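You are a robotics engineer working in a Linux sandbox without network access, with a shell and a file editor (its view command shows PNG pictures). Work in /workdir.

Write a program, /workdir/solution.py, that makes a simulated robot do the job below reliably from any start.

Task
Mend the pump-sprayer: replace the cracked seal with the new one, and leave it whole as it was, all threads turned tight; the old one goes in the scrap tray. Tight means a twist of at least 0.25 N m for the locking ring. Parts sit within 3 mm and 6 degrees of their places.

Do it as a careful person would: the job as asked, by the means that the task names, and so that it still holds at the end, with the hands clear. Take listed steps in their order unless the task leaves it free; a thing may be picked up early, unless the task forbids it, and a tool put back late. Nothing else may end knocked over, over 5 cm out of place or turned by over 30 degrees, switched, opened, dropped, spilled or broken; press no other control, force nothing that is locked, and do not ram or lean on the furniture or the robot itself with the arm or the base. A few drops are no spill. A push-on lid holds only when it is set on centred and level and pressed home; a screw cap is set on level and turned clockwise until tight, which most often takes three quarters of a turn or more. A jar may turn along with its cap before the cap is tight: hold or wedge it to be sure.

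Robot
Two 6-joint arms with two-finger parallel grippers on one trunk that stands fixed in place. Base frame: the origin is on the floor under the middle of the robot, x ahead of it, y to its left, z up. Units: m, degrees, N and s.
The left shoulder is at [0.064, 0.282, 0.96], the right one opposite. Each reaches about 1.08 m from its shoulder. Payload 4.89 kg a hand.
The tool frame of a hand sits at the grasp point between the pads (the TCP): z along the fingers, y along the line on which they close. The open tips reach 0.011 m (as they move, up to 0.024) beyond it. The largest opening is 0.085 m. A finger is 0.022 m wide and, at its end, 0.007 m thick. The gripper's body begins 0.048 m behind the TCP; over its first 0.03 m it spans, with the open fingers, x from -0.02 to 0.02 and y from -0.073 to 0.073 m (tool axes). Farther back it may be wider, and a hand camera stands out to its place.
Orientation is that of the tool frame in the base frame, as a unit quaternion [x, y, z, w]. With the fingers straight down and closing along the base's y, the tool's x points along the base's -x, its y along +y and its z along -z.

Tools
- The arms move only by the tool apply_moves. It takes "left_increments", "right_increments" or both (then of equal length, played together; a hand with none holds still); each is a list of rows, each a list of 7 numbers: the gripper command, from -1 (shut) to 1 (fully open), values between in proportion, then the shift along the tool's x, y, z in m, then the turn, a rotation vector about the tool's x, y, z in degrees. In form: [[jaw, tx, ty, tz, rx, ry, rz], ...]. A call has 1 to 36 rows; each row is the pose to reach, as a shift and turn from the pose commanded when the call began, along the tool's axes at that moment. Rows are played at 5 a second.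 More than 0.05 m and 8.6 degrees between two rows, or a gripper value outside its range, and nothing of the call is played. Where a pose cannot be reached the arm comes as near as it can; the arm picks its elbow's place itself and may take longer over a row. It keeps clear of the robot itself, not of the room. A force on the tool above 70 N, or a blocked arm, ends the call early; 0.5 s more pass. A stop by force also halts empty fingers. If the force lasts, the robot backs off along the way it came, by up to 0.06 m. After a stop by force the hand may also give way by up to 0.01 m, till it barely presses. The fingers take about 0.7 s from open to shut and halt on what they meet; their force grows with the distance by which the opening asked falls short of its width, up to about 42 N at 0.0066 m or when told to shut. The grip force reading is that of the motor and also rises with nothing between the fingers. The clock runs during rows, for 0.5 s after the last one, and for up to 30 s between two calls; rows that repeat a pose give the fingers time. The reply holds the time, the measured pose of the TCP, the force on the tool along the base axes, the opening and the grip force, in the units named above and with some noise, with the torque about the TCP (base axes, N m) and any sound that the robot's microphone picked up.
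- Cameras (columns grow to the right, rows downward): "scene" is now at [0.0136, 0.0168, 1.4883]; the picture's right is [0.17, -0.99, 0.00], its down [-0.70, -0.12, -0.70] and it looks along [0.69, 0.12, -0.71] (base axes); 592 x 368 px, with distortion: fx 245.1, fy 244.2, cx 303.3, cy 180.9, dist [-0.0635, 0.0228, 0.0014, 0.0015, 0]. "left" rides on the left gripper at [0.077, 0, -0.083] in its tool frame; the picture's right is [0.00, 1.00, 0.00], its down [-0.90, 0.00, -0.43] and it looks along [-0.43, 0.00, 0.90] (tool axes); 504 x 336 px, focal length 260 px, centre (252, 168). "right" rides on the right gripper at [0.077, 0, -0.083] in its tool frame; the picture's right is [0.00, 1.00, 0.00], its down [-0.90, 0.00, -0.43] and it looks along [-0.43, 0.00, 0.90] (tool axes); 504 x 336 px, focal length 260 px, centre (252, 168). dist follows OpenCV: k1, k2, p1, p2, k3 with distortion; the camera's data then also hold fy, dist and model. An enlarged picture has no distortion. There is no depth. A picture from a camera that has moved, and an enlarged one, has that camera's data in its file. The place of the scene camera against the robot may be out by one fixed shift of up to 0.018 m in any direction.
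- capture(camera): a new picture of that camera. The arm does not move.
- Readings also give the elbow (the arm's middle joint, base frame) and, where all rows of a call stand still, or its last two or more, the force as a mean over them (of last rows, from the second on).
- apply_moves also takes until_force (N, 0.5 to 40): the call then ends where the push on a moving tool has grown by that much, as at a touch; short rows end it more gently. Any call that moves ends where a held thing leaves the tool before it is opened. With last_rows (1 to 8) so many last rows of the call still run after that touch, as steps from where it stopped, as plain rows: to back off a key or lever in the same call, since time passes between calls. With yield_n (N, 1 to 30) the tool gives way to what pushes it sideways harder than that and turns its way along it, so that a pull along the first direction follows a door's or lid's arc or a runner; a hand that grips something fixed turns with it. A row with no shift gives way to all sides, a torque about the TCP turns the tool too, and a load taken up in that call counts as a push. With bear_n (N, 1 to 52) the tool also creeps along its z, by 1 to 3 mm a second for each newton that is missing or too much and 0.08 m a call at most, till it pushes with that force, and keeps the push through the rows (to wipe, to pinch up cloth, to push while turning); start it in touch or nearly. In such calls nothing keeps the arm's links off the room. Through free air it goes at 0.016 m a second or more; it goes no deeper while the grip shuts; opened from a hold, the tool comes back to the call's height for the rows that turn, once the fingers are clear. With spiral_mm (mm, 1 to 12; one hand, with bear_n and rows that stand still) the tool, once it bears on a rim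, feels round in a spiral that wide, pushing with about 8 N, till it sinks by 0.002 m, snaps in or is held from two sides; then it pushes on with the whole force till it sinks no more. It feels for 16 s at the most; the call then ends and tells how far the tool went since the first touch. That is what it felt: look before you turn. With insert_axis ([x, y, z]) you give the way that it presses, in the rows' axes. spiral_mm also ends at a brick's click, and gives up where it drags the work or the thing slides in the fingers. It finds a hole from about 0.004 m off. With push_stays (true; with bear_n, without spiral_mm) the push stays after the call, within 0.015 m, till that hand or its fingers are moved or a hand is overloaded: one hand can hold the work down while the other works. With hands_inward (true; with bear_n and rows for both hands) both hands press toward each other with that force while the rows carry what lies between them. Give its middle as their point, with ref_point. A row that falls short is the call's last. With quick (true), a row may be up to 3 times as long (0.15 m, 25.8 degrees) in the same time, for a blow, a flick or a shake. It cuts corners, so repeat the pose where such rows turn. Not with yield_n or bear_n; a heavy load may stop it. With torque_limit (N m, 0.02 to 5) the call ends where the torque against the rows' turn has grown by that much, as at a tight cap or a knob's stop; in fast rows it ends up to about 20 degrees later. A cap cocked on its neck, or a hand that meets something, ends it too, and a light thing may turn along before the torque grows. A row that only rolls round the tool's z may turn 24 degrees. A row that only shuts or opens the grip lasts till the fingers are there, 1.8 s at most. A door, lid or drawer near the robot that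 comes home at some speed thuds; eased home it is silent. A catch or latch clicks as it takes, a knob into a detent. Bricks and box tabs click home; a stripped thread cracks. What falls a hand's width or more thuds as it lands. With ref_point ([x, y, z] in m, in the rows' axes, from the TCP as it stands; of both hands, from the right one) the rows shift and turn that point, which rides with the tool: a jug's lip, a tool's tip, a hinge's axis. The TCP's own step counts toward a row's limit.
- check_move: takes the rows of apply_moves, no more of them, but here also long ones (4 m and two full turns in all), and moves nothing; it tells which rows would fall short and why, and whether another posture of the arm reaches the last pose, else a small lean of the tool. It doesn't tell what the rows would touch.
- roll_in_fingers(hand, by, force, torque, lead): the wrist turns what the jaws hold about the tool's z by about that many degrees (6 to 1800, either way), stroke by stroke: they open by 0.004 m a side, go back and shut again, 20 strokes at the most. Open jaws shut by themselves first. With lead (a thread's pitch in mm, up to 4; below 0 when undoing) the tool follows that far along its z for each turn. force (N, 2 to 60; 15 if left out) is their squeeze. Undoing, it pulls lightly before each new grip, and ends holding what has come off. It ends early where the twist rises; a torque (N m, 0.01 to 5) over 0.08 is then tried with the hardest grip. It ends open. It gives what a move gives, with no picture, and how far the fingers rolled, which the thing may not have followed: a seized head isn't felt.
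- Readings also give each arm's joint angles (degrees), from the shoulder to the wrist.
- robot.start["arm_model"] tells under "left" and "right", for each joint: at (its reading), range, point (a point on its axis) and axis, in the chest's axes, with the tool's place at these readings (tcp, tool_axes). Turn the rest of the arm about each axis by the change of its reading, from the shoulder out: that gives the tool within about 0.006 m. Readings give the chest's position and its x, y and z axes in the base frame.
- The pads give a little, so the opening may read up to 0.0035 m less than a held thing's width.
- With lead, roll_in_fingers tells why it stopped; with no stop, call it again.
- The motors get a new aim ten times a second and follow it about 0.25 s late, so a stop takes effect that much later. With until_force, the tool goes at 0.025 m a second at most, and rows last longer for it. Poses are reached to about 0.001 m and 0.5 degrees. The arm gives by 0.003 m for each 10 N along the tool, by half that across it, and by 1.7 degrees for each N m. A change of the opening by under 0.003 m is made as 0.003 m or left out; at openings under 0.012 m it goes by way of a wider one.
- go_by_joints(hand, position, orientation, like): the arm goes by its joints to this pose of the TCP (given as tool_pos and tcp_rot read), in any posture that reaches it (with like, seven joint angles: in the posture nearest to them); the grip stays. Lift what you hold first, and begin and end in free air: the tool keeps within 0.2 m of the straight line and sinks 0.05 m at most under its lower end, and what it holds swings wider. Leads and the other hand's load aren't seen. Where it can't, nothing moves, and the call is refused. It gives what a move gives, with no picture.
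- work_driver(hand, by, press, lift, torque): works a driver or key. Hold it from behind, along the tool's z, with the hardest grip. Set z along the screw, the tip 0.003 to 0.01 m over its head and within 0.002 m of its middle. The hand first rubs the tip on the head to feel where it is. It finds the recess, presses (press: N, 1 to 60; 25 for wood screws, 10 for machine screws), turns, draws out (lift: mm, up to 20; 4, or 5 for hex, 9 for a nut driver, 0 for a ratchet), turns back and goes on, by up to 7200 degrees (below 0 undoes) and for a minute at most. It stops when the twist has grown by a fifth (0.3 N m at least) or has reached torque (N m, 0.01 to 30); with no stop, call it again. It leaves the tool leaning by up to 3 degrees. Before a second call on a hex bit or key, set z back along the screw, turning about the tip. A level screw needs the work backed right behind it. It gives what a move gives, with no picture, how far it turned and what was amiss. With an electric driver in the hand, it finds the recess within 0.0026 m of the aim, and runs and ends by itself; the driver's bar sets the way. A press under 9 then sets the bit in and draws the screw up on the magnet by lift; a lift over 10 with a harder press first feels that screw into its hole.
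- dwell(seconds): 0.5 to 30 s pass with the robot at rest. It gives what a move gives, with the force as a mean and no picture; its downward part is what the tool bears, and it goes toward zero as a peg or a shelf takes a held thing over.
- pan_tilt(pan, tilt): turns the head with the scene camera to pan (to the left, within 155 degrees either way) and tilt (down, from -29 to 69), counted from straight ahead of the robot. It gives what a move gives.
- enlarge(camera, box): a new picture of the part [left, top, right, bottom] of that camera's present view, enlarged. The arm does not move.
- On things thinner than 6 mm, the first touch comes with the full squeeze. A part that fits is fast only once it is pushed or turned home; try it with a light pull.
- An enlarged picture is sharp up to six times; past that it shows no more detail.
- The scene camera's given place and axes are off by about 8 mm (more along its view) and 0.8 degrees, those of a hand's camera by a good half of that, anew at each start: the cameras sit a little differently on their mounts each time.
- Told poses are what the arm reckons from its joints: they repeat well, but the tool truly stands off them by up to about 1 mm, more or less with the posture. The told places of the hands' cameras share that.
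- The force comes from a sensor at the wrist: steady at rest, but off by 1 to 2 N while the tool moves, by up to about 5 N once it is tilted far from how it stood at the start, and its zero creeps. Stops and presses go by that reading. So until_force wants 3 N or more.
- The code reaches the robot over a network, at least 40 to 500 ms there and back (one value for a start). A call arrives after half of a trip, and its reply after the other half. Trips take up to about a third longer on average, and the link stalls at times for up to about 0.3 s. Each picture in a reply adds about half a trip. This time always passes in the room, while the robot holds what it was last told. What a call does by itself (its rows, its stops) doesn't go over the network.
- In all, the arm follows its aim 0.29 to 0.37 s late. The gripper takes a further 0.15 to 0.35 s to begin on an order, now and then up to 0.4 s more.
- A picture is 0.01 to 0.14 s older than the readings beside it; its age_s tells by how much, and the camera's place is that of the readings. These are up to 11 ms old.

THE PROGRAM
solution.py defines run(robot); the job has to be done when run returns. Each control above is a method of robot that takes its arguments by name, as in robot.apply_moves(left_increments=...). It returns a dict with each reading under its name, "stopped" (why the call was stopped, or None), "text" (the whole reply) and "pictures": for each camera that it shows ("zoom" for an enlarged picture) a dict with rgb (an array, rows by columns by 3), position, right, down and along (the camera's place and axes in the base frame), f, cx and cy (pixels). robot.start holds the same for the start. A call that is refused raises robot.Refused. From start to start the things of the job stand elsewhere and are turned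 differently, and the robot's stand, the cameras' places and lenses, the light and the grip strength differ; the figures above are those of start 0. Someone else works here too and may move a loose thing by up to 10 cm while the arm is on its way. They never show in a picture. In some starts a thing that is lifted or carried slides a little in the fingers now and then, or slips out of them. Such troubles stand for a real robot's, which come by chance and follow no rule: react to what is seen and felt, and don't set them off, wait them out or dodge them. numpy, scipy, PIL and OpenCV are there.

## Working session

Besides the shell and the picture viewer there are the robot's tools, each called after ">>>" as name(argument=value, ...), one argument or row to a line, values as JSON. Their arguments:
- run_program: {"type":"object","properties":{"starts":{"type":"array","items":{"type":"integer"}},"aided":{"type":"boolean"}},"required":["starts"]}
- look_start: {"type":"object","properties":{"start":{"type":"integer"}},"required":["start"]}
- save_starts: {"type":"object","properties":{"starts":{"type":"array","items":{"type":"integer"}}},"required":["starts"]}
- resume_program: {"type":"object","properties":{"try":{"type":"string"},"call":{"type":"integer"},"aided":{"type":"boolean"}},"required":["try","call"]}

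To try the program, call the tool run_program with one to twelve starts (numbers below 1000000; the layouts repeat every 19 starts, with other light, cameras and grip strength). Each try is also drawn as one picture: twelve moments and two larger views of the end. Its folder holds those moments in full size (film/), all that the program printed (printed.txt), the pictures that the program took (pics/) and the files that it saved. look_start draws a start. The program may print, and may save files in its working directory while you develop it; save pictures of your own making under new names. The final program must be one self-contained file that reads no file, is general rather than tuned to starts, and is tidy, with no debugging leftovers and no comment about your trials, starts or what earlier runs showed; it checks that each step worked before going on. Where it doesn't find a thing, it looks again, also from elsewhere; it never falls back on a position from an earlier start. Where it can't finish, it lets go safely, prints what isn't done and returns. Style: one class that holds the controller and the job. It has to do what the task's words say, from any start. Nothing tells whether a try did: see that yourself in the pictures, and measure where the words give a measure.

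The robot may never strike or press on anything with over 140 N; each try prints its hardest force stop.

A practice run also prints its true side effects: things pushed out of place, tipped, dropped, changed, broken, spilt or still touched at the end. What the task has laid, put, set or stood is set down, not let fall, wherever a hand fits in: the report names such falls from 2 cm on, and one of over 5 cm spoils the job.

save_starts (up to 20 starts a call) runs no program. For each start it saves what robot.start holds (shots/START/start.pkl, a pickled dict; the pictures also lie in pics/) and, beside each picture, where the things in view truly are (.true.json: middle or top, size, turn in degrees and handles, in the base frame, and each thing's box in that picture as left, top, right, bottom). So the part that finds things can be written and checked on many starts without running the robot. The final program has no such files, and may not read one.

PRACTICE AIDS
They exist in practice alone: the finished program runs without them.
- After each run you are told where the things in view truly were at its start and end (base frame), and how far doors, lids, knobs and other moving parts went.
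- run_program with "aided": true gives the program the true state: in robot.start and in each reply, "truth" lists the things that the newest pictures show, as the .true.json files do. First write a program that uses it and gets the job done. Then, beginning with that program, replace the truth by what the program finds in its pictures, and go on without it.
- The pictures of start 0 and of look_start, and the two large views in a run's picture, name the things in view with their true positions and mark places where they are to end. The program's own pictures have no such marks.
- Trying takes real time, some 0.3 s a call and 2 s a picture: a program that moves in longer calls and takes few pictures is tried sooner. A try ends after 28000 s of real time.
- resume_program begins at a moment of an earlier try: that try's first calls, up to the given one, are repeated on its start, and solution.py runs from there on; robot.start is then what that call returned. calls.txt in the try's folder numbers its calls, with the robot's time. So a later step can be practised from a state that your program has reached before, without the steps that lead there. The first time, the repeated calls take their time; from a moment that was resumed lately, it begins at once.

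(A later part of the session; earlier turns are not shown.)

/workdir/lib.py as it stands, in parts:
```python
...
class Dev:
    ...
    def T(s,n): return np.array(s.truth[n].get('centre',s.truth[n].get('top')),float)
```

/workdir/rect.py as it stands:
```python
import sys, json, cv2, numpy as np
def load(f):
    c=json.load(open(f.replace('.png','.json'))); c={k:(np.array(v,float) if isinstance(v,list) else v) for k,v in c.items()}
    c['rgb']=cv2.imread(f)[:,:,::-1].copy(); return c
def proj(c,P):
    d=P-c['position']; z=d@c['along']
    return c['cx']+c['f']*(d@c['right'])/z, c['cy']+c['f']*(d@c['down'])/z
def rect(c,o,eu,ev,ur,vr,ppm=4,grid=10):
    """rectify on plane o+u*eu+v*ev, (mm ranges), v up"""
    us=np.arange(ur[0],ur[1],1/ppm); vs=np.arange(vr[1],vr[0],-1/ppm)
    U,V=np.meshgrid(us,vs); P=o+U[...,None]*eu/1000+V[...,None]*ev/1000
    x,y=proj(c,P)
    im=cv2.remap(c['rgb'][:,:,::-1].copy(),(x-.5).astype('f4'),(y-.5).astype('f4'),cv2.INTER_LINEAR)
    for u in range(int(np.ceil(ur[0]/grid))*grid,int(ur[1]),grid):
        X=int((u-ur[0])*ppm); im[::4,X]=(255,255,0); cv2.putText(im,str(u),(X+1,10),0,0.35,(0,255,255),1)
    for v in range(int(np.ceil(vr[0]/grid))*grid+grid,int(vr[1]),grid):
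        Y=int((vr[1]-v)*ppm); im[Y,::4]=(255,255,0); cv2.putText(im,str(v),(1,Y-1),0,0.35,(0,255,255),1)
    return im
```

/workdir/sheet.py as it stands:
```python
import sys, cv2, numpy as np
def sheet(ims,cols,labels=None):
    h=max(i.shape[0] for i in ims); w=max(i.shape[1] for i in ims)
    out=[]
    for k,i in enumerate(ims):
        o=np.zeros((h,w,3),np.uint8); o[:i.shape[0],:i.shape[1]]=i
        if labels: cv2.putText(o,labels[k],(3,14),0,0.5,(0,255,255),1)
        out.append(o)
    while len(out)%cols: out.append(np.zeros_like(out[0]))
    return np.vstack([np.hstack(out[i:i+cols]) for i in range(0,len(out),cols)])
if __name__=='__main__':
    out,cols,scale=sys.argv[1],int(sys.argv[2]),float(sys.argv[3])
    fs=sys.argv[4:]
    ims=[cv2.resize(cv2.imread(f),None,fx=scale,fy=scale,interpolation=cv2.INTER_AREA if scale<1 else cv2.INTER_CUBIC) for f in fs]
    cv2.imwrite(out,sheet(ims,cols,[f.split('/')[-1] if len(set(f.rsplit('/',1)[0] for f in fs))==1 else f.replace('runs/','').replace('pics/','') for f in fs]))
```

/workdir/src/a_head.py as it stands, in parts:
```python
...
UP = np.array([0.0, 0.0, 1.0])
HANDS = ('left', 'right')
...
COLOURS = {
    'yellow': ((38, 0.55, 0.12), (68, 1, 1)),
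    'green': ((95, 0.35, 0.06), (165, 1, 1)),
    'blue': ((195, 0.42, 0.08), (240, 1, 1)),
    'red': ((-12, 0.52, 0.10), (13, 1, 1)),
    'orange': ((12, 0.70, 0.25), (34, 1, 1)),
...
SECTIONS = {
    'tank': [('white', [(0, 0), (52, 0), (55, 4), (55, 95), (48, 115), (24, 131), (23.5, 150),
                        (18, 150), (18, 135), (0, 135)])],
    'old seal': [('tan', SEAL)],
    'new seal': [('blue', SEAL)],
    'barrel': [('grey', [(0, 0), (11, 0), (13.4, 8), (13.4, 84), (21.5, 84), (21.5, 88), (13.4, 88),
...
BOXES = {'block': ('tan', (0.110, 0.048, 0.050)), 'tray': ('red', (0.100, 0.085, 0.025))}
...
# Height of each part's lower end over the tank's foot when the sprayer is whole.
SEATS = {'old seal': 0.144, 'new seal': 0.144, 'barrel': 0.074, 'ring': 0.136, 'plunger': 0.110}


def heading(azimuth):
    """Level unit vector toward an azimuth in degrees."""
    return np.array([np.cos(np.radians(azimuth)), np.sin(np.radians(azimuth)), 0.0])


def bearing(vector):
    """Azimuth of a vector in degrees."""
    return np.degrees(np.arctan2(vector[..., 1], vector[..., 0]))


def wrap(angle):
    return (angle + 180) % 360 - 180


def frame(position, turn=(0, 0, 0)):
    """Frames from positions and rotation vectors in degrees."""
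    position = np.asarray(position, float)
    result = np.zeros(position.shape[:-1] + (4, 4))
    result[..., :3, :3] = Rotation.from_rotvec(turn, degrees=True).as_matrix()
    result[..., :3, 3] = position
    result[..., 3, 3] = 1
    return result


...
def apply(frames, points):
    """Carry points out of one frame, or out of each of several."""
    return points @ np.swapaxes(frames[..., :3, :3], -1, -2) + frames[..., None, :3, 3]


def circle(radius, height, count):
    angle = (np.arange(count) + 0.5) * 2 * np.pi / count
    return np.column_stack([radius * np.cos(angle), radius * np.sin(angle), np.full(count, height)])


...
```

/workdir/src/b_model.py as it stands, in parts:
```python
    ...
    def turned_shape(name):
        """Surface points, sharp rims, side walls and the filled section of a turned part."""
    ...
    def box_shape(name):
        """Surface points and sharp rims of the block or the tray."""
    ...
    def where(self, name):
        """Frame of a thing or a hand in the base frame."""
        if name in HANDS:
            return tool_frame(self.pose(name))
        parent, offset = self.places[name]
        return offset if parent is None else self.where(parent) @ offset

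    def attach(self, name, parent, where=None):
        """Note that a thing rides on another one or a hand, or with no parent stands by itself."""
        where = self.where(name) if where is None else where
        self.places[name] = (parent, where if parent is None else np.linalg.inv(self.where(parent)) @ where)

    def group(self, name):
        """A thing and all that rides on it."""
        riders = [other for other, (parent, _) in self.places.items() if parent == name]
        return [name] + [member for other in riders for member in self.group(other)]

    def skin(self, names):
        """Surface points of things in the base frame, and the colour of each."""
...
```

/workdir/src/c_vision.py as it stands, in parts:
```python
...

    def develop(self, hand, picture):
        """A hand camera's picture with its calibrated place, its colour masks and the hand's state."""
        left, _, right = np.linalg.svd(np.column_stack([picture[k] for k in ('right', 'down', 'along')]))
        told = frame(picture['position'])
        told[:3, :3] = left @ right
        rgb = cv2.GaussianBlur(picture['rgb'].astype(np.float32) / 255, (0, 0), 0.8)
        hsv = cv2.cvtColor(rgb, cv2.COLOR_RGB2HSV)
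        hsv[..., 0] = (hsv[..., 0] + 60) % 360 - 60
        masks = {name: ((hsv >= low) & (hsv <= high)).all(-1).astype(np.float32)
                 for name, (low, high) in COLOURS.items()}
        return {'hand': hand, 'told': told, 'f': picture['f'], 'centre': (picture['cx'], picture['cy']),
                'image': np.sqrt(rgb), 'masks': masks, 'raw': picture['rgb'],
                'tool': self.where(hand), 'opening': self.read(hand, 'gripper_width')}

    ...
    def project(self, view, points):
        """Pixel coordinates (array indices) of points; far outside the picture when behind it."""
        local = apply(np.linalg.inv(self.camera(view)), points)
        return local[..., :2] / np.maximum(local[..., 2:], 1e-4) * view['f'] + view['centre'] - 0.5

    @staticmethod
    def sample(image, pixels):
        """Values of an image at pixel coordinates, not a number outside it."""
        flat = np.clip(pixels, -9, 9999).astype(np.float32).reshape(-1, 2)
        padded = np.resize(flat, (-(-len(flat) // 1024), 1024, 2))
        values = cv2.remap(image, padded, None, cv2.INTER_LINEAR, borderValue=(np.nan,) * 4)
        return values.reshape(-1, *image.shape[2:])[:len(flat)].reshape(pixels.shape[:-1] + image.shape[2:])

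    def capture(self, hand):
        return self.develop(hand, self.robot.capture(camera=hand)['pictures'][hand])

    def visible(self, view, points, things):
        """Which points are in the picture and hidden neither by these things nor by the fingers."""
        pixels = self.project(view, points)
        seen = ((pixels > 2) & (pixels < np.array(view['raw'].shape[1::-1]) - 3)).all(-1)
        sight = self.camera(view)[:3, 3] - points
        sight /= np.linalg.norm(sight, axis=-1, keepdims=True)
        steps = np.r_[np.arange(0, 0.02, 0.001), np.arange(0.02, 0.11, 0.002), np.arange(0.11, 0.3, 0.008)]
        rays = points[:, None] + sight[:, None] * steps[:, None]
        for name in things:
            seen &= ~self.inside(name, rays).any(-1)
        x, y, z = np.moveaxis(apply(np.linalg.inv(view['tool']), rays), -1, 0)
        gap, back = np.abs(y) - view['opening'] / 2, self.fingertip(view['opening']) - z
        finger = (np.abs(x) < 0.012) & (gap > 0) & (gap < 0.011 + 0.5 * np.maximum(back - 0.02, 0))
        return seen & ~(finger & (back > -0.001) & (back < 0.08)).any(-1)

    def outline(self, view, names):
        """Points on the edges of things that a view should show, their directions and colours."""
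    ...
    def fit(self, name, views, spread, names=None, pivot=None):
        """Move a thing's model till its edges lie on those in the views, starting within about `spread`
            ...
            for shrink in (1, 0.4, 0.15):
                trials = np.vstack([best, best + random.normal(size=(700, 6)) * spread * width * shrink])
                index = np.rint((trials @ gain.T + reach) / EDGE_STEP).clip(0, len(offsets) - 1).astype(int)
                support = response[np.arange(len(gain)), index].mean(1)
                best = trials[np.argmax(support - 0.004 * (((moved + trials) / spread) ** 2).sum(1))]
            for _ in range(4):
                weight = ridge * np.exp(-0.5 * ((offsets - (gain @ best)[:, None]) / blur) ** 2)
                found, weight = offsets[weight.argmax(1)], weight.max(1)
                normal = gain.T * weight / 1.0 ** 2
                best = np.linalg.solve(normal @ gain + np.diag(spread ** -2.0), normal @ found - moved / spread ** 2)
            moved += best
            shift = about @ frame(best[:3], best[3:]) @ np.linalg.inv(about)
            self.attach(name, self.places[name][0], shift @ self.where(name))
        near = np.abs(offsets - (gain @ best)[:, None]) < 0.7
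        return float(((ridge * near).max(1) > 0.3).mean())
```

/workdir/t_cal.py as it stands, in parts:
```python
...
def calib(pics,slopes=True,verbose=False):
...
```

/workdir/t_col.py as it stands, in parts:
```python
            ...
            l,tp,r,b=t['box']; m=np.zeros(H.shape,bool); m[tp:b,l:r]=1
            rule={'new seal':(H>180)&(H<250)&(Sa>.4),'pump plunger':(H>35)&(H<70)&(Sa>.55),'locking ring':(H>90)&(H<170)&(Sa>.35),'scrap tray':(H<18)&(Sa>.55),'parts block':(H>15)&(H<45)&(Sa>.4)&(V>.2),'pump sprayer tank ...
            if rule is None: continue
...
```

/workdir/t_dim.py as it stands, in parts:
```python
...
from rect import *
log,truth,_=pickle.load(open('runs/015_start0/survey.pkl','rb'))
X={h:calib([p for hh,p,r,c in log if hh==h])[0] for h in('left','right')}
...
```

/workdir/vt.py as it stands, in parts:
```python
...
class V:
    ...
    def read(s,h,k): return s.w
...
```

```bash
cd /workdir; cut -c1-200 runs/009_start0/printed.txt | sed -n 1,26p; cat e5.py | head -40; python3 - <<'E'
import re
s=open('/workdir/src/a_head.py').read()
s=s.replace("""[(0, 0), (52, 0), (55, 4), (55, 95), (48, 115), (24, 131), (23.5, 150),
                        (18, 150), (18, 135), (0, 135)]""","""[(0, 0), (52, 0), (55, 4), (55, 101), (53, 109), (48, 117), (38, 126),
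                        (23.5, 132), (23.5, 150), (18, 150), (18, 130), (0, 130)]""")
open('/workdir/src/a_head.py','w').write(s)
E
python3 t_fit.py > /dev/null; python3 - <<'E'
import cv2
im=cv2.imread('/workdir/tmp/a.png'); cv2.imwrite('/workdir/tmp/a.png',im[:840,:1260])
E
```

```text
 168.3 pre            l p[0.7446 0.1002 0.9597] dcmd[-0.4  0.2 -0.3] F[0.0, 0.0, 0.3] T[0.01, 0.02, 0.0] w0.0552 g41.2  
 170.7 set            l p[0.7451 0.1003 0.9303] dcmd[ 0.1  0.3 10.3] F[0.2, -0.1, 0.3] T[-0.01, -0.03, 0.01] w0.0552 g41.0 stopped in row 8 (left hand): the force on the tool changed by as much as was
 180.8 grip           l p[0.6255 0.0559 1.0985] dcmd[-0.5 -0.1  0.5] F[-0.3, -0.2, 0.5] T[0.02, -0.02, -0.01] w0.0269 g42.0  
 182.6 up             l p[0.6256 0.0561 1.1004] dcmd[-0.4  0.1  0.4] F[-0.3, -0.3, -0.3] T[0.04, -0.05, 0.0] w0.0269 g41.6  
 184.1 up             l p[0.6257 0.0561 1.1023] dcmd[-0.3  0.1  0.3] F[0.1, -0.5, -0.3] T[0.06, 0.01, -0.01] w0.0269 g42.2  
 185.5 up             l p[0.6257 0.0559 1.1041] dcmd[-0.3 -0.1  0.1] F[-0.1, -0.4, -0.8] T[0.05, -0.01, -0.01] w0.0269 g41.8  
 187.0 up             l p[0.6257 0.0559 1.1061] dcmd[-0.3 -0.1  0.1] F[0.1, 0.1, -0.6] T[-0.01, 0.02, -0.01] w0.0269 g42.0  
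 190.1 up             l p[0.6255 0.0561 1.1962] dcmd[-0.5  0.1  0.2] F[0.0, -0.2, -0.9] T[0.03, 0.02, -0.01] w0.0269 g42.5  
 199.8 park           l p[0.5161 0.2768 1.0655] dcmd[-0.3454  0.3546 65.5   ] F[0.5, 0.6, 1.1] T[0.06, -0.11, 0.01] w0.0269 g42.1 stopped in row 7 (left hand): the force on the tool changed by as much
{'name': 'pump barrel', 'centre': [0.516, 0.277, 0.967], 'size': [0.043, 0.043, 0.104], 'yaw': 8.0, 'tilt': 0, 'foot_top_z': [0.915, 1.019]}
 214.1 grip           l p[0.6261 0.0556 1.0834] dcmd[ 0.1 -0.4  0.4] F[0.4, 0.4, -0.1] T[-0.06, 0.06, 0.0] w0.0239 g39.9  
 216.6 up             l p[0.6258 0.0556 1.0851] dcmd[-0.2 -0.4  0.6] F[-0.1, -0.2, -0.5] T[0.02, -0.02, 0.0] w0.0239 g39.7  
 218.0 up             l p[0.6262 0.0556 1.0866] dcmd[ 0.2 -0.4  0.6] F[0.0, -0.3, -0.1] T[0.03, 0.01, -0.02] w0.0239 g39.5  
 219.5 up             l p[0.6262 0.0555 1.0881] dcmd[ 0.2 -0.5  0.6] F[-0.4, -0.1, -0.3] T[0.01, -0.04, 0.0] w0.0239 g39.6  
 220.9 up             l p[0.6262 0.0558 1.089 ] dcmd[ 0.2 -0.2 -0. ] F[-0.4, 0.1, -0.4] T[-0.01, -0.03, -0.01] w0.0239 g39.6  
 222.4 up             l p[0.6262 0.0555 1.0909] dcmd[ 0.2 -0.5  0.4] F[0.3, 0.0, -0.1] T[-0.01, 0.06, -0.01] w0.0239 g39.2  
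 223.9 up             l p[0.6261 0.0555 1.0926] dcmd[ 0.1 -0.5  0.6] F[-0.3, 0.0, -0.3] T[0.0, -0.03, -0.01] w0.0239 g39.3  
 225.3 up             l p[0.6263 0.0552 1.0934] dcmd[ 0.3 -0.8 -0.1] F[0.0, -0.2, -0.8] T[0.04, 0.02, -0.02] w0.0239 g39.5  
 226.8 up             l p[0.6263 0.0556 1.0954] dcmd[ 0.3 -0.4  0.4] F[0.0, -0.1, -0.6] T[0.02, 0.01, -0.02] w0.0239 g39.6  
 228.2 up             l p[0.6262 0.0557 1.0965] dcmd[ 0.2 -0.3 -0. ] F[0.7, -0.5, -0.5] T[0.07, 0.11, -0.01] w0.0239 g39.7  
 229.7 up             l p[0.6262 0.0555 1.0984] dcmd[ 0.2 -0.5  0.4] F[0.2, -0.7, -0.5] T[0.1, 0.03, -0.02] w0.0239 g39.1  
 231.2 up             l p[0.6264 0.0557 1.1003] dcmd[ 0.4 -0.3  0.8] F[0.2, -0.3, -0.2] T[0.05, 0.03, -0.02] w0.0239 g39.6  
 232.6 up             l p[0.6265 0.0554 1.1008] dcmd[ 0.5 -0.6 -0.2] F[0.2, -0.7, -0.4] T[0.09, 0.02, -0.02] w0.0239 g39.7  
 232.6                r p[ 0.6772 -0.032   0.9877] dcmd[-0.1  0.1  0. ] F[-1.5, -0.9, 0.8] T[-0.11, -0.09, -0.15] w0.0177 g42.0  
{'name': 'cracked seal', 'centre': [0.626, 0.053, 1.082], 'size': [0.045, 0.045, 0.014], 'yaw': -61.0, 'tilt': 10, 'foot_top_z': [1.071, 1.094]} {'name': 'pump sprayer tank', 'centre': [0.626, 0.054, 
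def run(robot):
    d=Dev(robot)
    ax=np.array([.626,.056,0]); yaw=-60
    d.move('left',None,ori(150))
    d.move('left',ax+UP*1.135)
    P=np.array([0.745,0.10,0])
    d.move('left',P+UP*1.135,ori(100))
    d.move('left',P+UP*0.96,hold=2,tag="pre")
    return_=d.move('left',P+UP*0.92,step=0.005,until_force=4,tag='set')
    if d.last['left_tool_pos'][2]>0.94: return
    d.grip('left',0.07)
    d.move('left',P+UP*1.15)
    d.move('left',ax+UP*1.15,ori(150),w=0.05)
    d.move('left',ax+UP*1.098,hold=2,step=0.02)
    d.grip('left',0.0,'grip')
    q=d.cap('left')
    for i in range(4): d.rel('left',[0,0,0.002],hold=2,tag='up')
    d.rel('left',[0,0,0.09],step=0.01,hold=2,tag='up')
    q=d.cap('left'); 
    sc=d.cap('scene'); d.zoom('scene',sc,ax+UP*1.12,0.16)
    d.rel('left',[0,0,0.02])
    b=np.array([.497,.257,0]); h2=b+hdir(45)*0.0275
    d.move('left',h2+UP*1.22,ori(225))
    d.move('left',h2+UP*1.09,hold=2)
    q=d.cap('left'); d.zoom('left',q,h2+UP*0.96,0.1)
    d.move('left',h2+UP*1.0,step=0.005,until_force=4,tag='park')
    d.grip('left',0.05)
    d.rel('left',[0,0,0.05],hold=2); d.cap('left')
    print(d.truth['pump barrel'])
    d.move('left',h2+UP*1.15)
    d.move('left',ax+UP*1.15,ori(150),w=0.06)
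    d.move('left',ax+UP*1.11,hold=2)
    q=d.cap('left'); d.zoom('left',q,ax+UP*1.068,0.07)
    d.move('left',ax+UP*(1.061+0.022),hold=2)
    d.grip('left',0.0,'grip')
    q=d.cap('left'); d.zoom('left',q,ax+UP*1.068,0.07)
    d.zoom('scene',sc,ax+UP*1.07,0.1)
    for i in range(12): 
        d.rel('left',[0,0,0.0015],hold=2,tag='up')
    d.show('right')
```

View /workdir/tmp/a.png

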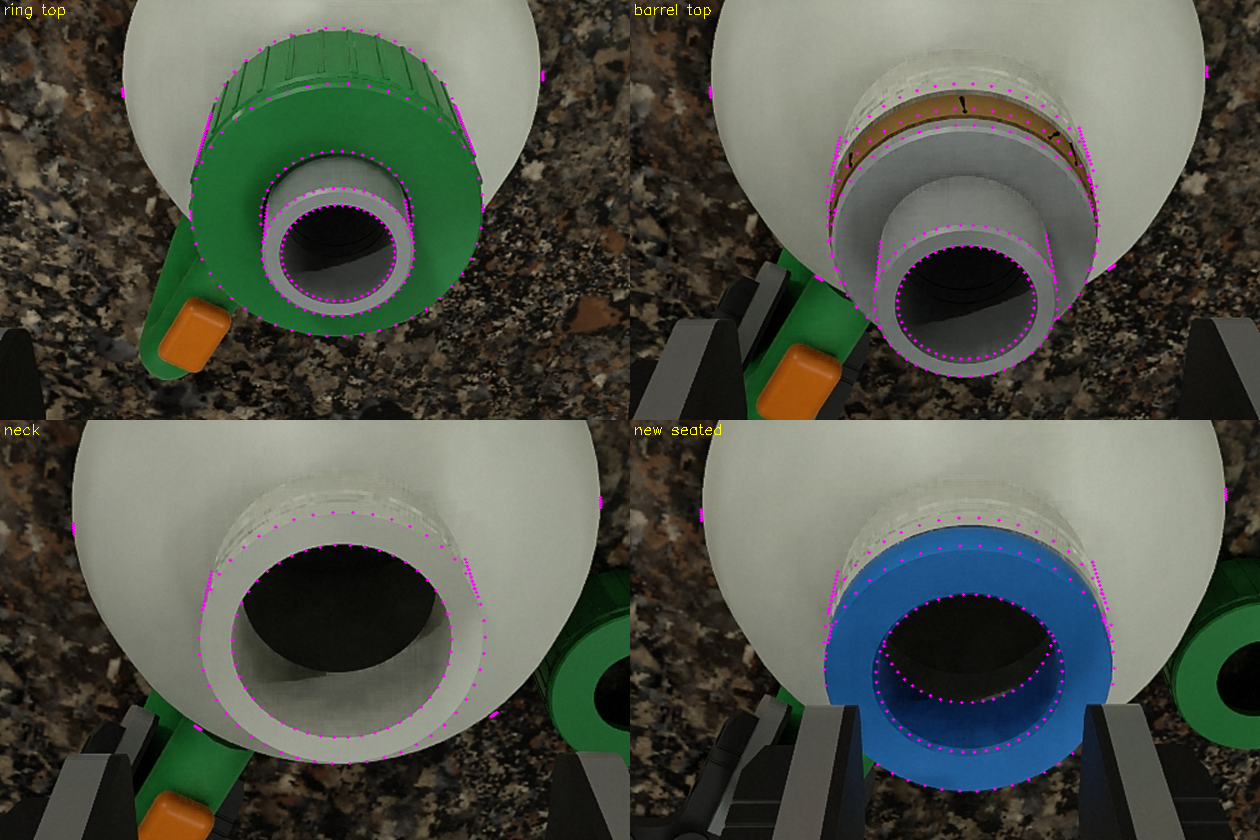

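```bash
cd /workdir && python3 - <<'E'
s=open('src/a_head.py').read()
s=s.replace("""'plunger': 0.110}

""","""'plunger': 0.110}
# Where a part is gripped: height on it, how far beyond the TCP that lies, the opening to come
# with, the opening to squeeze with, and its width there.
GRIPS = {
    'plunger': (0.089, 0.007, 0.062, 0.0, 0.042),
    'ring': (0.015, 0.009, 0.076, 0.0, 0.056),
    'barrel': (0.096, 0.018, 0.046, 0.0, 0.027),
    'old seal': (0.011, 0.019, 0.062, 0.038, 0.038),
    'new seal': (0.011, 0.019, 0.062, 0.040, 0.040),
    'tank': (0.155, 0.016, 0.078, 0.0, 0.056),
}
HANDLE_GRIP = (0.104, 0.0, 0.078, 0.0, 55.0, 0.0)   # hand pose in the tank's frame
PITCH = 0.004         # of the ring's thread, m a turn
TIGHT = 0.45          # twist that the ring is tightened to, N m
CARRY = 0.022         # how high the sprayer is carried, m

ARM_BASES = {'left': np.array([0.06, 0.42, 0.96]), 'right': np.array([0.06, -0.42, 0.96])}
REACH = 0.80          # from an arm's base to its first wrist joint, m
CELL = 0.0025         # of the map of the counter, m
EDGE_STEP = 0.2       # in the search across an edge, mm

""",1)
s+='''
class SprayerMender:
    """Drives the robot, keeps a model of what is on the counter, and does the job."""

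    def __init__(self, robot):
        self.robot = robot
        self.readings = robot.start
        self.openings = {hand: self.read(hand, 'gripper_width') for hand in HANDS}
        self.mounts = {hand: np.eye(4) for hand in HANDS}     # true camera in the told camera's frame
        self.brackets = {}                                    # told camera in the tool's frame
        self.shapes = {name: self.turned_shape(name) for name in SECTIONS}
        self.shapes.update({name: self.box_shape(name) for name in BOXES})
        self.places = {}                                      # thing: (what it rides on, frame on that)
        self.steadying = False
        self.counter = 0.0                                    # height of the counter
        x, y = np.meshgrid(np.arange(0.1, 1.2, CELL), np.arange(-0.7, 0.7, CELL), indexing='ij')
        self.cells = np.dstack([x, y, np.zeros_like(x)])
        self.room = np.zeros_like(x)                          # distance of each cell from the counter's end
        self.fixtures = np.zeros((0, 3))                      # points on whatever stands beyond it

'''
open('src/a_head.py','w').write(s)
s=open('src/c_vision.py').read()
s=s.replace("""        return {'hand': hand, 'told'""","""        self.brackets[hand] = np.linalg.inv(self.where(hand)) @ told
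        return {'hand': hand, 'told'""")
s=s.replace("""        rgb = cv2.GaussianBlur(picture['rgb'].astype(np.float32) / 255, (0, 0), 0.8)
        hsv = cv2.cvtColor(rgb, cv2.COLOR_RGB2HSV)
        hsv[..., 0] = (hsv[..., 0] + 60) % 360 - 60
        masks = {name: ((hsv >= low) & (hsv <= high)).all(-1).astype(np.float32)
                 for name, (low, high) in COLOURS.items()}
""","""        rgb, masks = self.colour_masks(picture)
""")
s=s.replace("""    def develop(self""","""    @staticmethod
    def colour_masks(picture):
        \"\"\"A picture, smoothed, and where it shows each of the known colours.\"\"\"
        rgb = cv2.GaussianBlur(picture['rgb'].astype(np.float32) / 255, (0, 0), 0.8)
        hsv = cv2.cvtColor(rgb, cv2.COLOR_RGB2HSV)
        hsv[..., 0] = (hsv[..., 0] + 60) % 360 - 60
        return rgb, {name: ((hsv >= low) & (hsv <= high)).all(-1).astype(np.float32)
                     for name, (low, high) in COLOURS.items()}

    def develop(self""")
s=s.replace("""    def visible(self""","""    def enlarge(self, hand, points):
        \"\"\"A view of the part of a hand camera's picture that holds these points.\"\"\"
        whole = self.robot.start['pictures'][hand]
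        size = np.array(whole['rgb'].shape[1::-1])
        pixels = self.project({'hand': hand, 'told': self.where(hand) @ self.brackets[hand],
                               'f': whole['f'], 'centre': (whole['cx'], whole['cy'])}, points)
        share = np.clip((np.ptp(pixels, axis=0) + 36) / size, 0.2, 1).max()
        if share > 0.85:
            return self.capture(hand)
        corner = np.clip((pixels.min(0) + pixels.max(0) - share * size) / 2, 0, size * (1 - share))
        box = [int(value) for value in (*corner, *corner + share * size)]
        return self.develop(hand, self.robot.enlarge(camera=hand, box=box)['pictures']['zoom'])

    def visible(self""")
s=s.replace("normal = gain.T * weight / 1.0 ** 2","normal = gain.T * weight")
open('src/c_vision.py','w').write(s)
E
cat > src/d_survey.py <<'E'
    def agreement(self, views, frames, points, colours):
        """For each frame, how well the colours of a thing's points agree with the views."""
        carried = apply(frames, points)
        agreeing, seen = np.zeros(carried.shape[:2]), np.full(carried.shape[:2], 0.3)
        for view in views:
            pixels = self.project(view, carried)
            for colour in set(colours):
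                values = self.sample(view['masks'][colour], pixels[:, colours == colour])
                agreeing[:, colours == colour] += np.nan_to_num(values)
                seen[:, colours == colour] += np.isfinite(values)
        return (agreeing / seen).mean(1)

    def search(self, name, views, spots):
        """Put a thing's model where it best matches the colours in the views, trying these spots."""
        random = np.random.default_rng(0)
        points, colours = self.skin(self.group(name))
        points = apply(np.linalg.inv(self.where(name)), points)
        chosen = np.concatenate([random.choice(np.flatnonzero(colours == colour), 80 // len(set(colours)))
                                 for colour in sorted(set(colours))])

        def frames(trials):
            return frame(np.column_stack([trials[:, :2], np.full(len(trials), self.counter)]),
                         trials[:, 2:] * UP)

        def best(trials, count):
            scores = self.agreement(views, frames(trials), points[chosen], colours[chosen])
            return trials[np.argsort(-scores)[:count]]

        def turned(places, yaws):
            return np.array([(*place[:2], yaw) for place in places for yaw in yaws])

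        trials = best(turned(spots, (0, 45, 90, 135) if name in BOXES else (0,)), 30)
        trials = best(turned(trials, range(0, 360, 6)), 20)
        for step in (0.004, 0.002, 0.001):
            nearby = trials + random.normal(size=(40, len(trials), 3)) * step * (1, 1, 1000)
            trials = best(np.vstack([trials, *nearby]), 20)
        self.attach(name, None, frames(trials[:1])[0])

    def coloured_share(self, name, views):
        """The share of a thing's visible points that have their colour in the views."""
        points, colours = self.skin([name])
        points, colours = points[::3], colours[::3]
        values = []
        for view in views:
            sight = self.camera(view)[:3, 3] - points
            seen = self.visible(view, points + sight / np.linalg.norm(sight, axis=1)[:, None] * 0.002,
                                self.places)
            for colour in set(colours[seen]):
                pixels = self.project(view, points[seen & (colours == colour)])
                values.extend(self.sample(view['masks'][colour], pixels))
        return np.mean(values) if len(values) > 15 else 0.0

    def detect(self, name, views, spots):
        """Search the views for a thing that stands on the counter; tell whether it is there."""
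        before = self.places[name]
        self.search(name, views, spots)
        edges = self.fit(name, views, (0.003, 0.003, 0.001, 0.3, 0.3, 2 * (name in BOXES)))
        if edges > 0.35 and self.coloured_share(name, views) > 0.5:
            return True
        self.places[name] = before
        return False

    # ------------------------------------------------------------------ calibration and the map

    def calibrate(self, hand, views):
        """Find a camera's true mount and the counter's height from the counter's pattern, as seen
        from several sides. Returns that height, or None when the views have too little in common."""
        features = []
        for view in views:
            grey = cv2.normalize(view['image'].mean(2), None, 0, 255, cv2.NORM_MINMAX).astype(np.uint8)
            marks, looks = cv2.SIFT_create(3000, contrastThreshold=0.015,
                                           enable_precise_upscale=True).detectAndCompute(grey, None)
            if len(marks) > 30:
                flat = (np.array([mark.pt for mark in marks]) + 0.5 - view['centre']) / view['f']
                features.append((view['told'], np.column_stack([flat, np.ones(len(flat))]), looks))
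        pairs = []
        for (told_a, rays_a, looks_a), (told_b, rays_b, looks_b) in itertools.combinations(features, 2):
            index = np.array([(a.queryIdx, a.trainIdx) for a, b in cv2.BFMatcher().knnMatch(looks_a, looks_b, 2)
                              if a.distance < 0.8 * b.distance])
            if len(index) >= 20:
                a, b = rays_a[index[:, 0]], rays_b[index[:, 1]]
                flat = cv2.findHomography(a[:, :2], b[:, :2], cv2.RANSAC, 0.005)[1].ravel() > 0
                if flat.sum() >= 20:
                    pairs.append((told_a, a[flat], told_b, b[flat]))
        if len(pairs) < 4:
            return None

        def on_counter(x, told, rays):
            camera = told @ frame(x[:3], x[3:6])
            rays = rays @ camera[:3, :3].T
            return camera[:2, 3] + rays[:, :2] * (x[6] - camera[2, 3]) / rays[:, 2:]

        def misfit(x):
            gaps = [(on_counter(x, *pair[:2]) - on_counter(x, *pair[2:])).ravel() / 0.0007
                    * min(1, np.sqrt(60 / len(pair[1]))) for pair in pairs]
            return np.concatenate(gaps + [x[:3] / 0.005, x[3:6] / 0.6])

        result = least_squares(misfit, np.r_[np.zeros(6), self.counter], loss='soft_l1',
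                               x_scale=(0.001,) * 3 + (0.06,) * 3 + (0.001,))
        if np.median(np.abs(result.fun)) > 1:
            return None
        self.mounts[hand] = frame(result.x[:3], result.x[3:6])
        return result.x[6]

    def bare_counter(self, views):
        """The map's cells where two views of one camera show the same pattern at the counter's height."""
        def local(image):
            return cv2.blur(image, (11, 11))

        patterns = []
        for view in views:
            grey = self.sample(view['image'].mean(2), self.project(view, self.cells + UP * self.counter))
            pattern = np.nan_to_num(grey - ndimage.uniform_filter(np.nan_to_num(grey), 7))
            patterns.append(pattern * ndimage.binary_erosion(np.isfinite(grey), iterations=4))
        bare = np.zeros(self.room.shape, bool)
        for (view_a, a), (view_b, b) in itertools.combinations(zip(views, patterns), 2):
            if view_a['hand'] == view_b['hand']:
                alike = local(a * b) / np.sqrt((local(a * a) + 1e-4) * (local(b * b) + 1e-4))
                bare |= ndimage.binary_opening(alike > 0.55, iterations=6)
        labels = ndimage.label(bare)[0]
        return ndimage.binary_fill_holes(labels == np.argmax(np.bincount(labels.ravel())[1:]) + 1)

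    def chart(self, bare):
        """Note how much room there is at each cell, and take whatever lies behind the counter's
        free part, such as a wall or a leaflet, to rise steeply from it."""
        things = cKDTree(self.skin(self.places)[0][:, :2])
        under = things.query(self.cells[..., :2], distance_upper_bound=0.02)[0] < 1
        free = ndimage.binary_fill_holes(ndimage.binary_closing(bare | under, iterations=8))
        self.room = ndimage.distance_transform_edt(free) * CELL
        beyond = ndimage.distance_transform_edt(~free) * CELL
        behind = np.maximum.accumulate(free, axis=0) & ~free & (beyond < 0.25)
        heights = self.counter + np.minimum(2.5 * beyond, 0.28)
        self.fixtures = (self.cells + UP * heights[..., None])[::3, ::3][behind[::3, ::3]]

    def spots(self, room, near=None, within=1.0, every=4):
        """Places on the counter with that much room, within some distance of a point."""
        spots = self.cells[::every, ::every][self.room[::every, ::every] >= room] + UP * self.counter
        return spots if near is None else spots[np.linalg.norm((spots - near)[:, :2], axis=1) < within]

E
cat > vt.py <<'E'
"""offline vision harness"""
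import json, pickle, time, sys, types
exec(''.join(open(f'src/{f}.py').read() for f in ('a_head','b_model','c_vision','d_survey')))
class V(SprayerMender):
    def __init__(s):
        s.T=np.eye(4); s.w=0.085; super().__init__(types.SimpleNamespace(start={})); s.counter=.91
    def read(s,h,k): return s.w
    @staticmethod
    def fingertip(w): return float(np.interp(w,(0,.03,.04,.057,.07,.085),(.024,.023,.0218,.0197,.0165,.011)))
    def pose(s,h):
        e=Rotation.from_matrix(s.T[:3,:3]).as_euler('ZYX',degrees=True); return np.r_[s.T[:3,3],e[0],e[1],wrap(e[2]-180)]
np.set_printoptions(precision=2,suppress=True,linewidth=200)
import rect
MOUNT=frame((.077,0,-.083)); MOUNT[:3,:3]=np.column_stack([(0,1,0),(-np.cos(.445),0,-np.sin(.445)),(-np.sin(.445),0,np.cos(.445))])
def dev(v,p,hand,w=.085):
    told=frame(p['position']); u,_,r=np.linalg.svd(np.column_stack([p['right'],p['down'],p['along']])); told[:3,:3]=u@r
    v.T=told@np.linalg.inv(MOUNT); v.w=w
    return v.develop(hand,p)
def load(v,f,hand='left',w=0.085): return dev(v,rect.load(f),hand,w)
def overlay(v,vw,names,scale=1.5,col=(255,0,255),im=None):
    if im is None: im=cv2.resize(vw['raw'][:,:,::-1],None,fx=scale,fy=scale,interpolation=cv2.INTER_CUBIC)
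    P,_,_=v.outline(vw,names)
    for u in (v.project(vw,P)+.5)*scale-.5: cv2.circle(im,(int(round(u[0]*4)),int(round(u[1]*4))),4,col,-1,cv2.LINE_AA,2)
    return im
def calibrated(f='runs/015_start0/survey.pkl'):
    log,truth,_=pickle.load(open(f,'rb')); v=V(); v.views=[]; v.z={}
    for h in ('right','left'):
        vs=[dev(v,p,h) for hh,p,r,c in log if hh==h]; v.counter=.9; v.z[h]=v.calibrate(h,vs); v.views+=vs
    v.counter=v.z['left']
    return v,log,truth
def put(v,xy,names,yaw=-60,z=.91):
    v.places={'tank':(None,frame((*xy,z),(0,0,yaw)))}
    for n in names: v.places[n]=('tank',frame((0,0,SEATS[n])))
def desc(T):
    return '%s lean %s'%(T[:3,3]*1000,np.degrees(T[:2,2]))
E
cat > t_map.py <<'E'
from vt import *
from sheet import sheet
import glob
ims=[]
TN={'tank':'pump sprayer tank','block':'parts block','tray':'scrap tray','new seal':'new seal'}
for f in sorted(glob.glob('runs/01[45]*/survey.pkl')):
    t=time.time(); v,log,truth=calibrated(f); print(f,v.z,{h:(v.mounts[h][:3,3]*1000).round(1) for h in HANDS},'%.1f'%(time.time()-t))
    t=time.time(); bare=v.bare_counter(v.views); print('  bare %.1f'%(time.time()-t))
    v.room=ndimage.distance_transform_edt(ndimage.binary_dilation(bare,iterations=40))*CELL
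    put(v,(0,0),['old seal','barrel','ring','plunger'])
    for n in TN:
        t=time.time()
        if n!='tank': v.places[n]=(None,np.eye(4))
        sp=v.spots(0.001)
        v.search(n,v.views,sp); T0=v.where(n)
        e=v.fit(n,v.views,(0.003,0.003,0.001,0.3,0.3,2*(n in BOXES))); c=v.coloured_share(n,v.views); T=v.where(n)
        tr=truth[TN[n]]; ctr=np.array(truth['locking ring' if n=='tank' else TN[n]]['centre'])
        print('  %-9s'%n,len(sp),'search',(T0[:2,3]-ctr[:2])*1000,'fit',(T[:2,3]-ctr[:2])*1000,'z %.4f'%T[2,3],'yaw %.0f (%d)'%(bearing(T[:3,0]),tr['yaw']),'edges %.2f colour %.2f'%(e,c),'%.1f s'%(time.time()-t))
    v.chart(bare)
    rgb=np.nanmedian([v.sample(vw['image'],v.project(vw,v.cells+UP*v.counter)) for vw in v.views],0)
    im=(np.nan_to_num(rgb)[:,:,::-1]*255).astype('u1').copy()
    for m,col in((bare,(0,255,255)),(v.room>0,(0,255,0))): im[m&~ndimage.binary_erosion(m)]=col
    for p in v.fixtures: im[int((p[0]-.1)/CELL),int((p[1]+.7)/CELL)]=(0,0,255)
    ims.append(im[::-1,::-1].copy())
cv2.imwrite('tmp/a.png',cv2.resize(sheet(ims,4),None,fx=.85,fy=.85,interpolation=cv2.INTER_AREA))
E
python3 t_map.py 2>&1 | grep -v -i warn
```

```text
runs/014_start13/survey.pkl {'right': np.float64(0.9115542687183518), 'left': np.float64(0.9099788331267237)} {'left': array([ 4.3, -3.5, -0. ]), 'right': array([ 1.5, -2.8, 10.3])} 2.0
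  bare 0.3
Traceback (most recent call last):
  File "/workdir/t_map.py", line 16, in <module>
    e=v.fit(n,v.views,(0.003,0.003,0.001,0.3,0.3,2*(n in BOXES))); c=v.coloured_share(n,v.views); T=v.where(n)
  File "<string>", line 358, in fit
  File "<string>", line 334, in edge_evidence
  File "<string>", line 334, in <genexpr>
  File "<string>", line 264, in sample
cv2.error: OpenCV(4.12.0) /io/opencv/modules/imgproc/src/imgwarp.cpp:1703: error: (-215:Assertion failed) !_map1.empty() in function 'remap'
```

View /workdir/tmp/a.png

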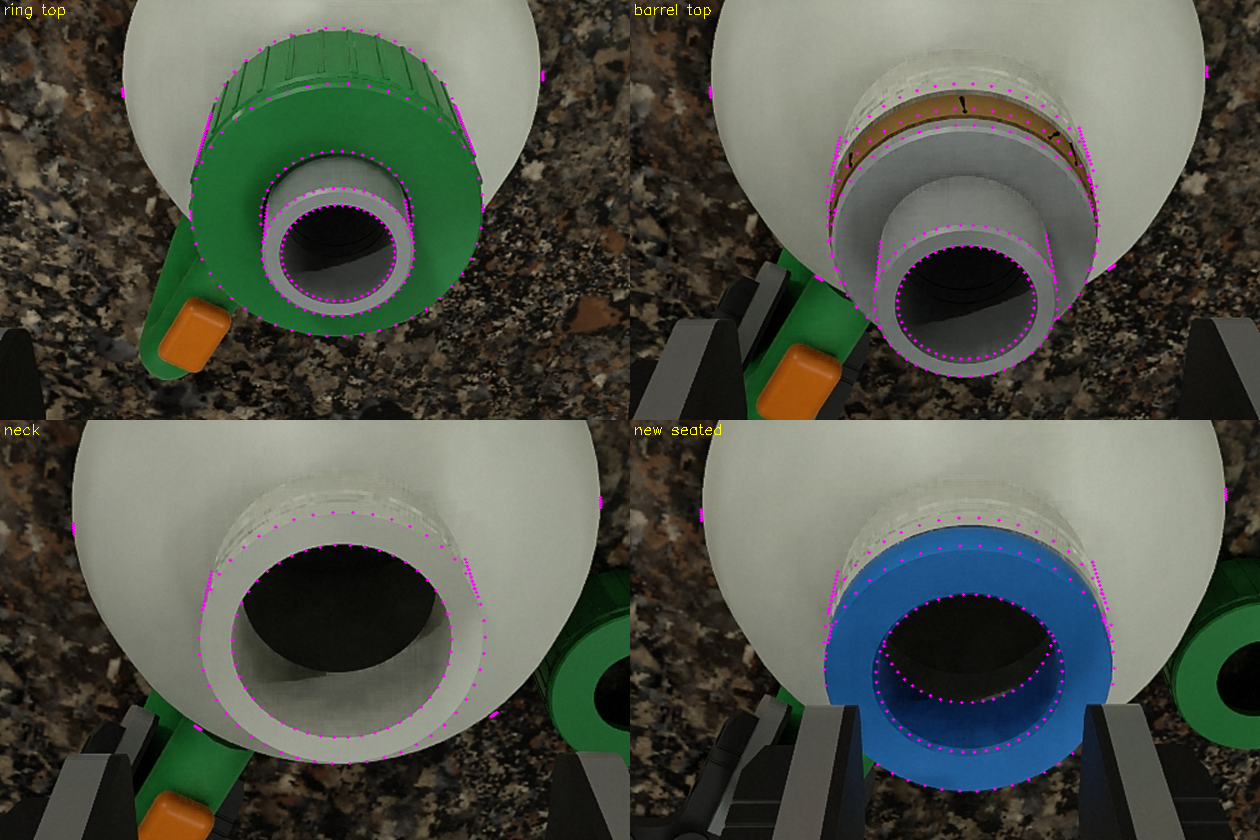

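```bash
cd /workdir && sed -i 's|padded = np.resize(flat, (-(-len(flat) // 1024), 1024, 2))|padded = np.resize(flat, (len(flat) // 1024 + 1, 1024, 2))|' src/c_vision.py && python3 t_map.py 2>&1 | grep -v -i warn
```

```text
  rgb=np.nanmedian([v.sample(vw['image'],v.project(vw,v.cells+UP*v.counter)) for vw in v.views],0)
runs/014_start13/survey.pkl {'right': np.float64(0.9115542687183518), 'left': np.float64(0.9099788331267237)} {'left': array([ 4.3, -3.5, -0. ]), 'right': array([ 1.5, -2.8, 10.3])} 1.9
  bare 0.2
  tank      6270 search [0.98 1.51] fit [-0.31 -0.4 ] z 0.9109 yaw -30 (-29) edges 0.41 colour 0.83 3.0 s
  block     6270 search [-2.19 -0.15] fit [-0.89 -0.98] z 0.9098 yaw -135 (-45) edges 0.39 colour 0.89 1.8 s
  tray      6270 search [-0.33  0.46] fit [-4.02 -2.82] z 0.9104 yaw -44 (-44) edges 0.42 colour 0.68 1.7 s
  new seal  6270 search [-0.7  -0.41] fit [ 0.86 -0.06] z 0.9101 yaw 130 (127) edges 0.36 colour 0.86 1.1 s
runs/014_start14/survey.pkl {'right': np.float64(0.9118259455967634), 'left': np.float64(0.9101942310555532)} {'left': array([-1. ,  3.1, -1.3]), 'right': array([-1.2,  0.1, -0.3])} 2.0
  bare 0.2
  tank      7301 search [258.08 192.45] fit [256.82 191.99] z 0.9105 yaw -93 (-99) edges 0.06 colour 0.71 3.0 s
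  block     7301 search [-1.27  0.57] fit [ 0.5 -0.3] z 0.9093 yaw 180 (-90) edges 0.37 colour 0.91 2.1 s
  tray      7301 search [-2.    0.05] fit [-1.14 -1.44] z 0.9099 yaw 73 (-106) edges 0.31 colour 0.77 1.9 s
  new seal  7301 search [-1.67 -1.27] fit [-1.09 -0.88] z 0.9104 yaw -158 (112) edges 0.35 colour 0.84 1.2 s
runs/014_start17/survey.pkl {'right': np.float64(0.9125153720462815), 'left': np.float64(0.911626499872488)} {'left': array([ 2.2, -2.4,  3.9]), 'right': array([2.7, 1.8, 2.2])} 1.9
  bare 0.2
  tank      6734 search [220.76 198.89] fit [221.18 200.35] z 0.9114 yaw -39 (-10) edges 0.07 colour 0.72 2.8 s
  block     6734 search [-0.78 -1.44] fit [0.69 0.23] z 0.9109 yaw 45 (-45) edges 0.35 colour 0.91 1.8 s
  tray      6734 search [ 0.22 -1.11] fit [ 0.67 -0.97] z 0.9123 yaw 118 (-62) edges 0.62 colour 0.85 1.6 s
  new seal  6734 search [ 0.53 -0.81] fit [ 0.05 -0.9 ] z 0.9119 yaw 77 (149) edges 0.24 colour 0.34 1.2 s
runs/014_start3/survey.pkl {'right': np.float64(0.9119691159268134), 'left': np.float64(0.9100480261201686)} {'left': array([-0.3,  3.3,  6.1]), 'right': array([-2.7,  0. ,  6.2])} 2.1
  bare 0.2
  tank      6616 search [-0.15 26.5 ] fit [ 0.4  26.19] z 0.9098 yaw -7 (14) edges 0.12 colour 0.62 3.1 s
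  block     6616 search [0.15 3.89] fit [1.24 1.94] z 0.9095 yaw 45 (-45) edges 0.30 colour 0.86 1.8 s
  tray      6616 search [1.6  1.48] fit [1.23 0.64] z 0.9107 yaw -29 (-28) edges 0.52 colour 0.89 1.7 s
  new seal  6616 search [-299.76  351.1 ] fit [-293.64  347.65] z 0.9095 yaw 40 (150) edges 0.08 colour 0.36 1.0 s
runs/014_start7/survey.pkl {'right': np.float64(0.9131517961875256), 'left': np.float64(0.9098625376836512)} {'left': array([-1.9,  2.2,  6.6]), 'right': array([  0.2,  -1.1, -11.5])} 1.8
  bare 0.2
  tank      6977 search [ 5.91 25.45] fit [ 2.81 25.19] z 0.9090 yaw -26 (-6) edges 0.11 colour 0.69 2.9 s
  block     6977 search [-2.18  4.65] fit [-2.62  0.69] z 0.9095 yaw 47 (-45) edges 0.21 colour 0.83 1.9 s
  tray      6977 search [-2.96  0.17] fit [-3.02 -2.63] z 0.9099 yaw 131 (-48) edges 0.40 colour 0.79 1.8 s
  new seal  6977 search [ 0.08 -0.6 ] fit [-0.3  -0.04] z 0.9102 yaw -64 (132) edges 0.25 colour 0.58 1.2 s
runs/014_start8/survey.pkl {'right': np.float64(0.9116251874959769), 'left': np.float64(0.9107024655077892)} {'left': array([-4.8,  2.4,  0.2]), 'right': array([-2.3, -2.7, -1.3])} 1.9
  bare 0.2
  tank      6801 search [ 86.67 254.09] fit [ 86.91 251.91] z 0.9104 yaw -95 (-43) edges 0.04 colour 0.61 3.1 s
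  block     6801 search [ 462.98 -735.58] fit [ 462.18 -730.19] z 0.9097 yaw -47 (-45) edges 0.17 colour 0.85 1.9 s
  tray      6801 search [-0.46 -0.41] fit [-2.24 -2.05] z 0.9104 yaw 136 (-44) edges 0.49 colour 0.84 1.8 s
  new seal  6801 search [-0.61  1.02] fit [-1.21  0.79] z 0.9113 yaw 163 (157) edges 0.36 colour 0.73 1.2 s
runs/015_start0/survey.pkl {'right': np.float64(0.9107435112212378), 'left': np.float64(0.9085431757056758)} {'left': array([-2.8, -4.4,  2.6]), 'right': array([-0.5,  0.6,  5.5])} 1.7
  bare 0.2
  tank      6639 search [181.53 208.68] fit [181.37 205.07] z 0.9089 yaw 147 (-60) edges 0.05 colour 0.66 2.8 s
  block     6639 search [1.18 1.29] fit [0.13 1.09] z 0.9083 yaw 45 (-45) edges 0.32 colour 0.89 2.0 s
  tray      6639 search [-1.89  1.79] fit [-3.52 -0.95] z 0.9082 yaw 113 (-67) edges 0.46 colour 0.76 1.8 s
  new seal  6639 search [1.02 0.7 ] fit [-0.74  0.86] z 0.9086 yaw -18 (116) edges 0.37 colour 0.91 1.2 s
```

```bash
cd /workdir && cat > t_cal2.py <<'E'
from t_cal import *
for f in sorted(glob.glob('runs/01[45]*/survey.pkl')):
    log,truth,_=pickle.load(open(f,'rb')); o=''
    for h in('left','right'):
        pics=[p for hh,p,r,c in log if hh==h]
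        for sl in(True,False):
            x,e=calib(pics,sl); o+=' | %s %.1f %s sl%s'%(h[0],x[6]*1000,(x[:3]*1000).round(1),np.degrees(x[7:]).round(2) if sl else '')
    print(f[9:-11],o)
E
python3 t_cal2.py
```

```text
start13  | l 909.9 [ 4.4 -3.6 -0.1] sl[0.05 0.08] | l 910.0 [ 4.3 -3.6 -0.1] sl | r 911.5 [ 1.7 -3.  10.2] sl[-0.07  0.07] | r 911.4 [ 1.6 -2.9 10.2] sl
start14  | l 910.1 [-0.9  2.9 -1.3] sl[0.05 0.11] | l 910.2 [-1.   3.1 -1.3] sl | r 912.0 [-1.1  0.3 -0.4] sl[0.1  0.12] | r 911.8 [-1.2  0.1 -0.4] sl
start17  | l 911.1 [ 2.  -3.3  4. ] sl[-0.25  0.14] | l 911.6 [ 2.1 -2.4  3.8] sl | r 912.5 [2.7 1.7 2.1] sl[-0.05  0.09] | r 912.5 [2.6 1.8 2.1] sl
start3  | l 909.8 [-0.5  3.   6.1] sl[-0.1   0.01] | l 909.9 [-0.5  3.2  6.1] sl | r 911.9 [-2.4 -0.3  6.2] sl[-0.06  0.04] | r 912.0 [-2.4 -0.2  6.2] sl
start7  | l 909.8 [-1.9  2.2  6.6] sl[-0.03  0.  ] | l 909.9 [-1.9  2.2  6.6] sl | r 913.1 [  0.1  -1.2 -11.5] sl[-0.04 -0.07] | r 913.2 [  0.2  -1.  -11.5] sl
start8  | l 910.7 [-4.8  2.3  0.2] sl[-0.03  0.01] | l 910.7 [-4.8  2.3  0.2] sl | r 911.8 [-2.4 -2.4 -1.4] sl[ 0.06 -0.04] | r 911.7 [-2.3 -2.5 -1.4] sl
start0  | l 909.0 [-2.8 -3.7  2.5] sl[ 0.14 -0.18] | l 908.6 [-2.7 -4.4  2.6] sl | r 910.7 [-0.5  0.7  5.5] sl[ 0.02 -0.08] | r 910.7 [-0.5  0.6  5.5] sl
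```

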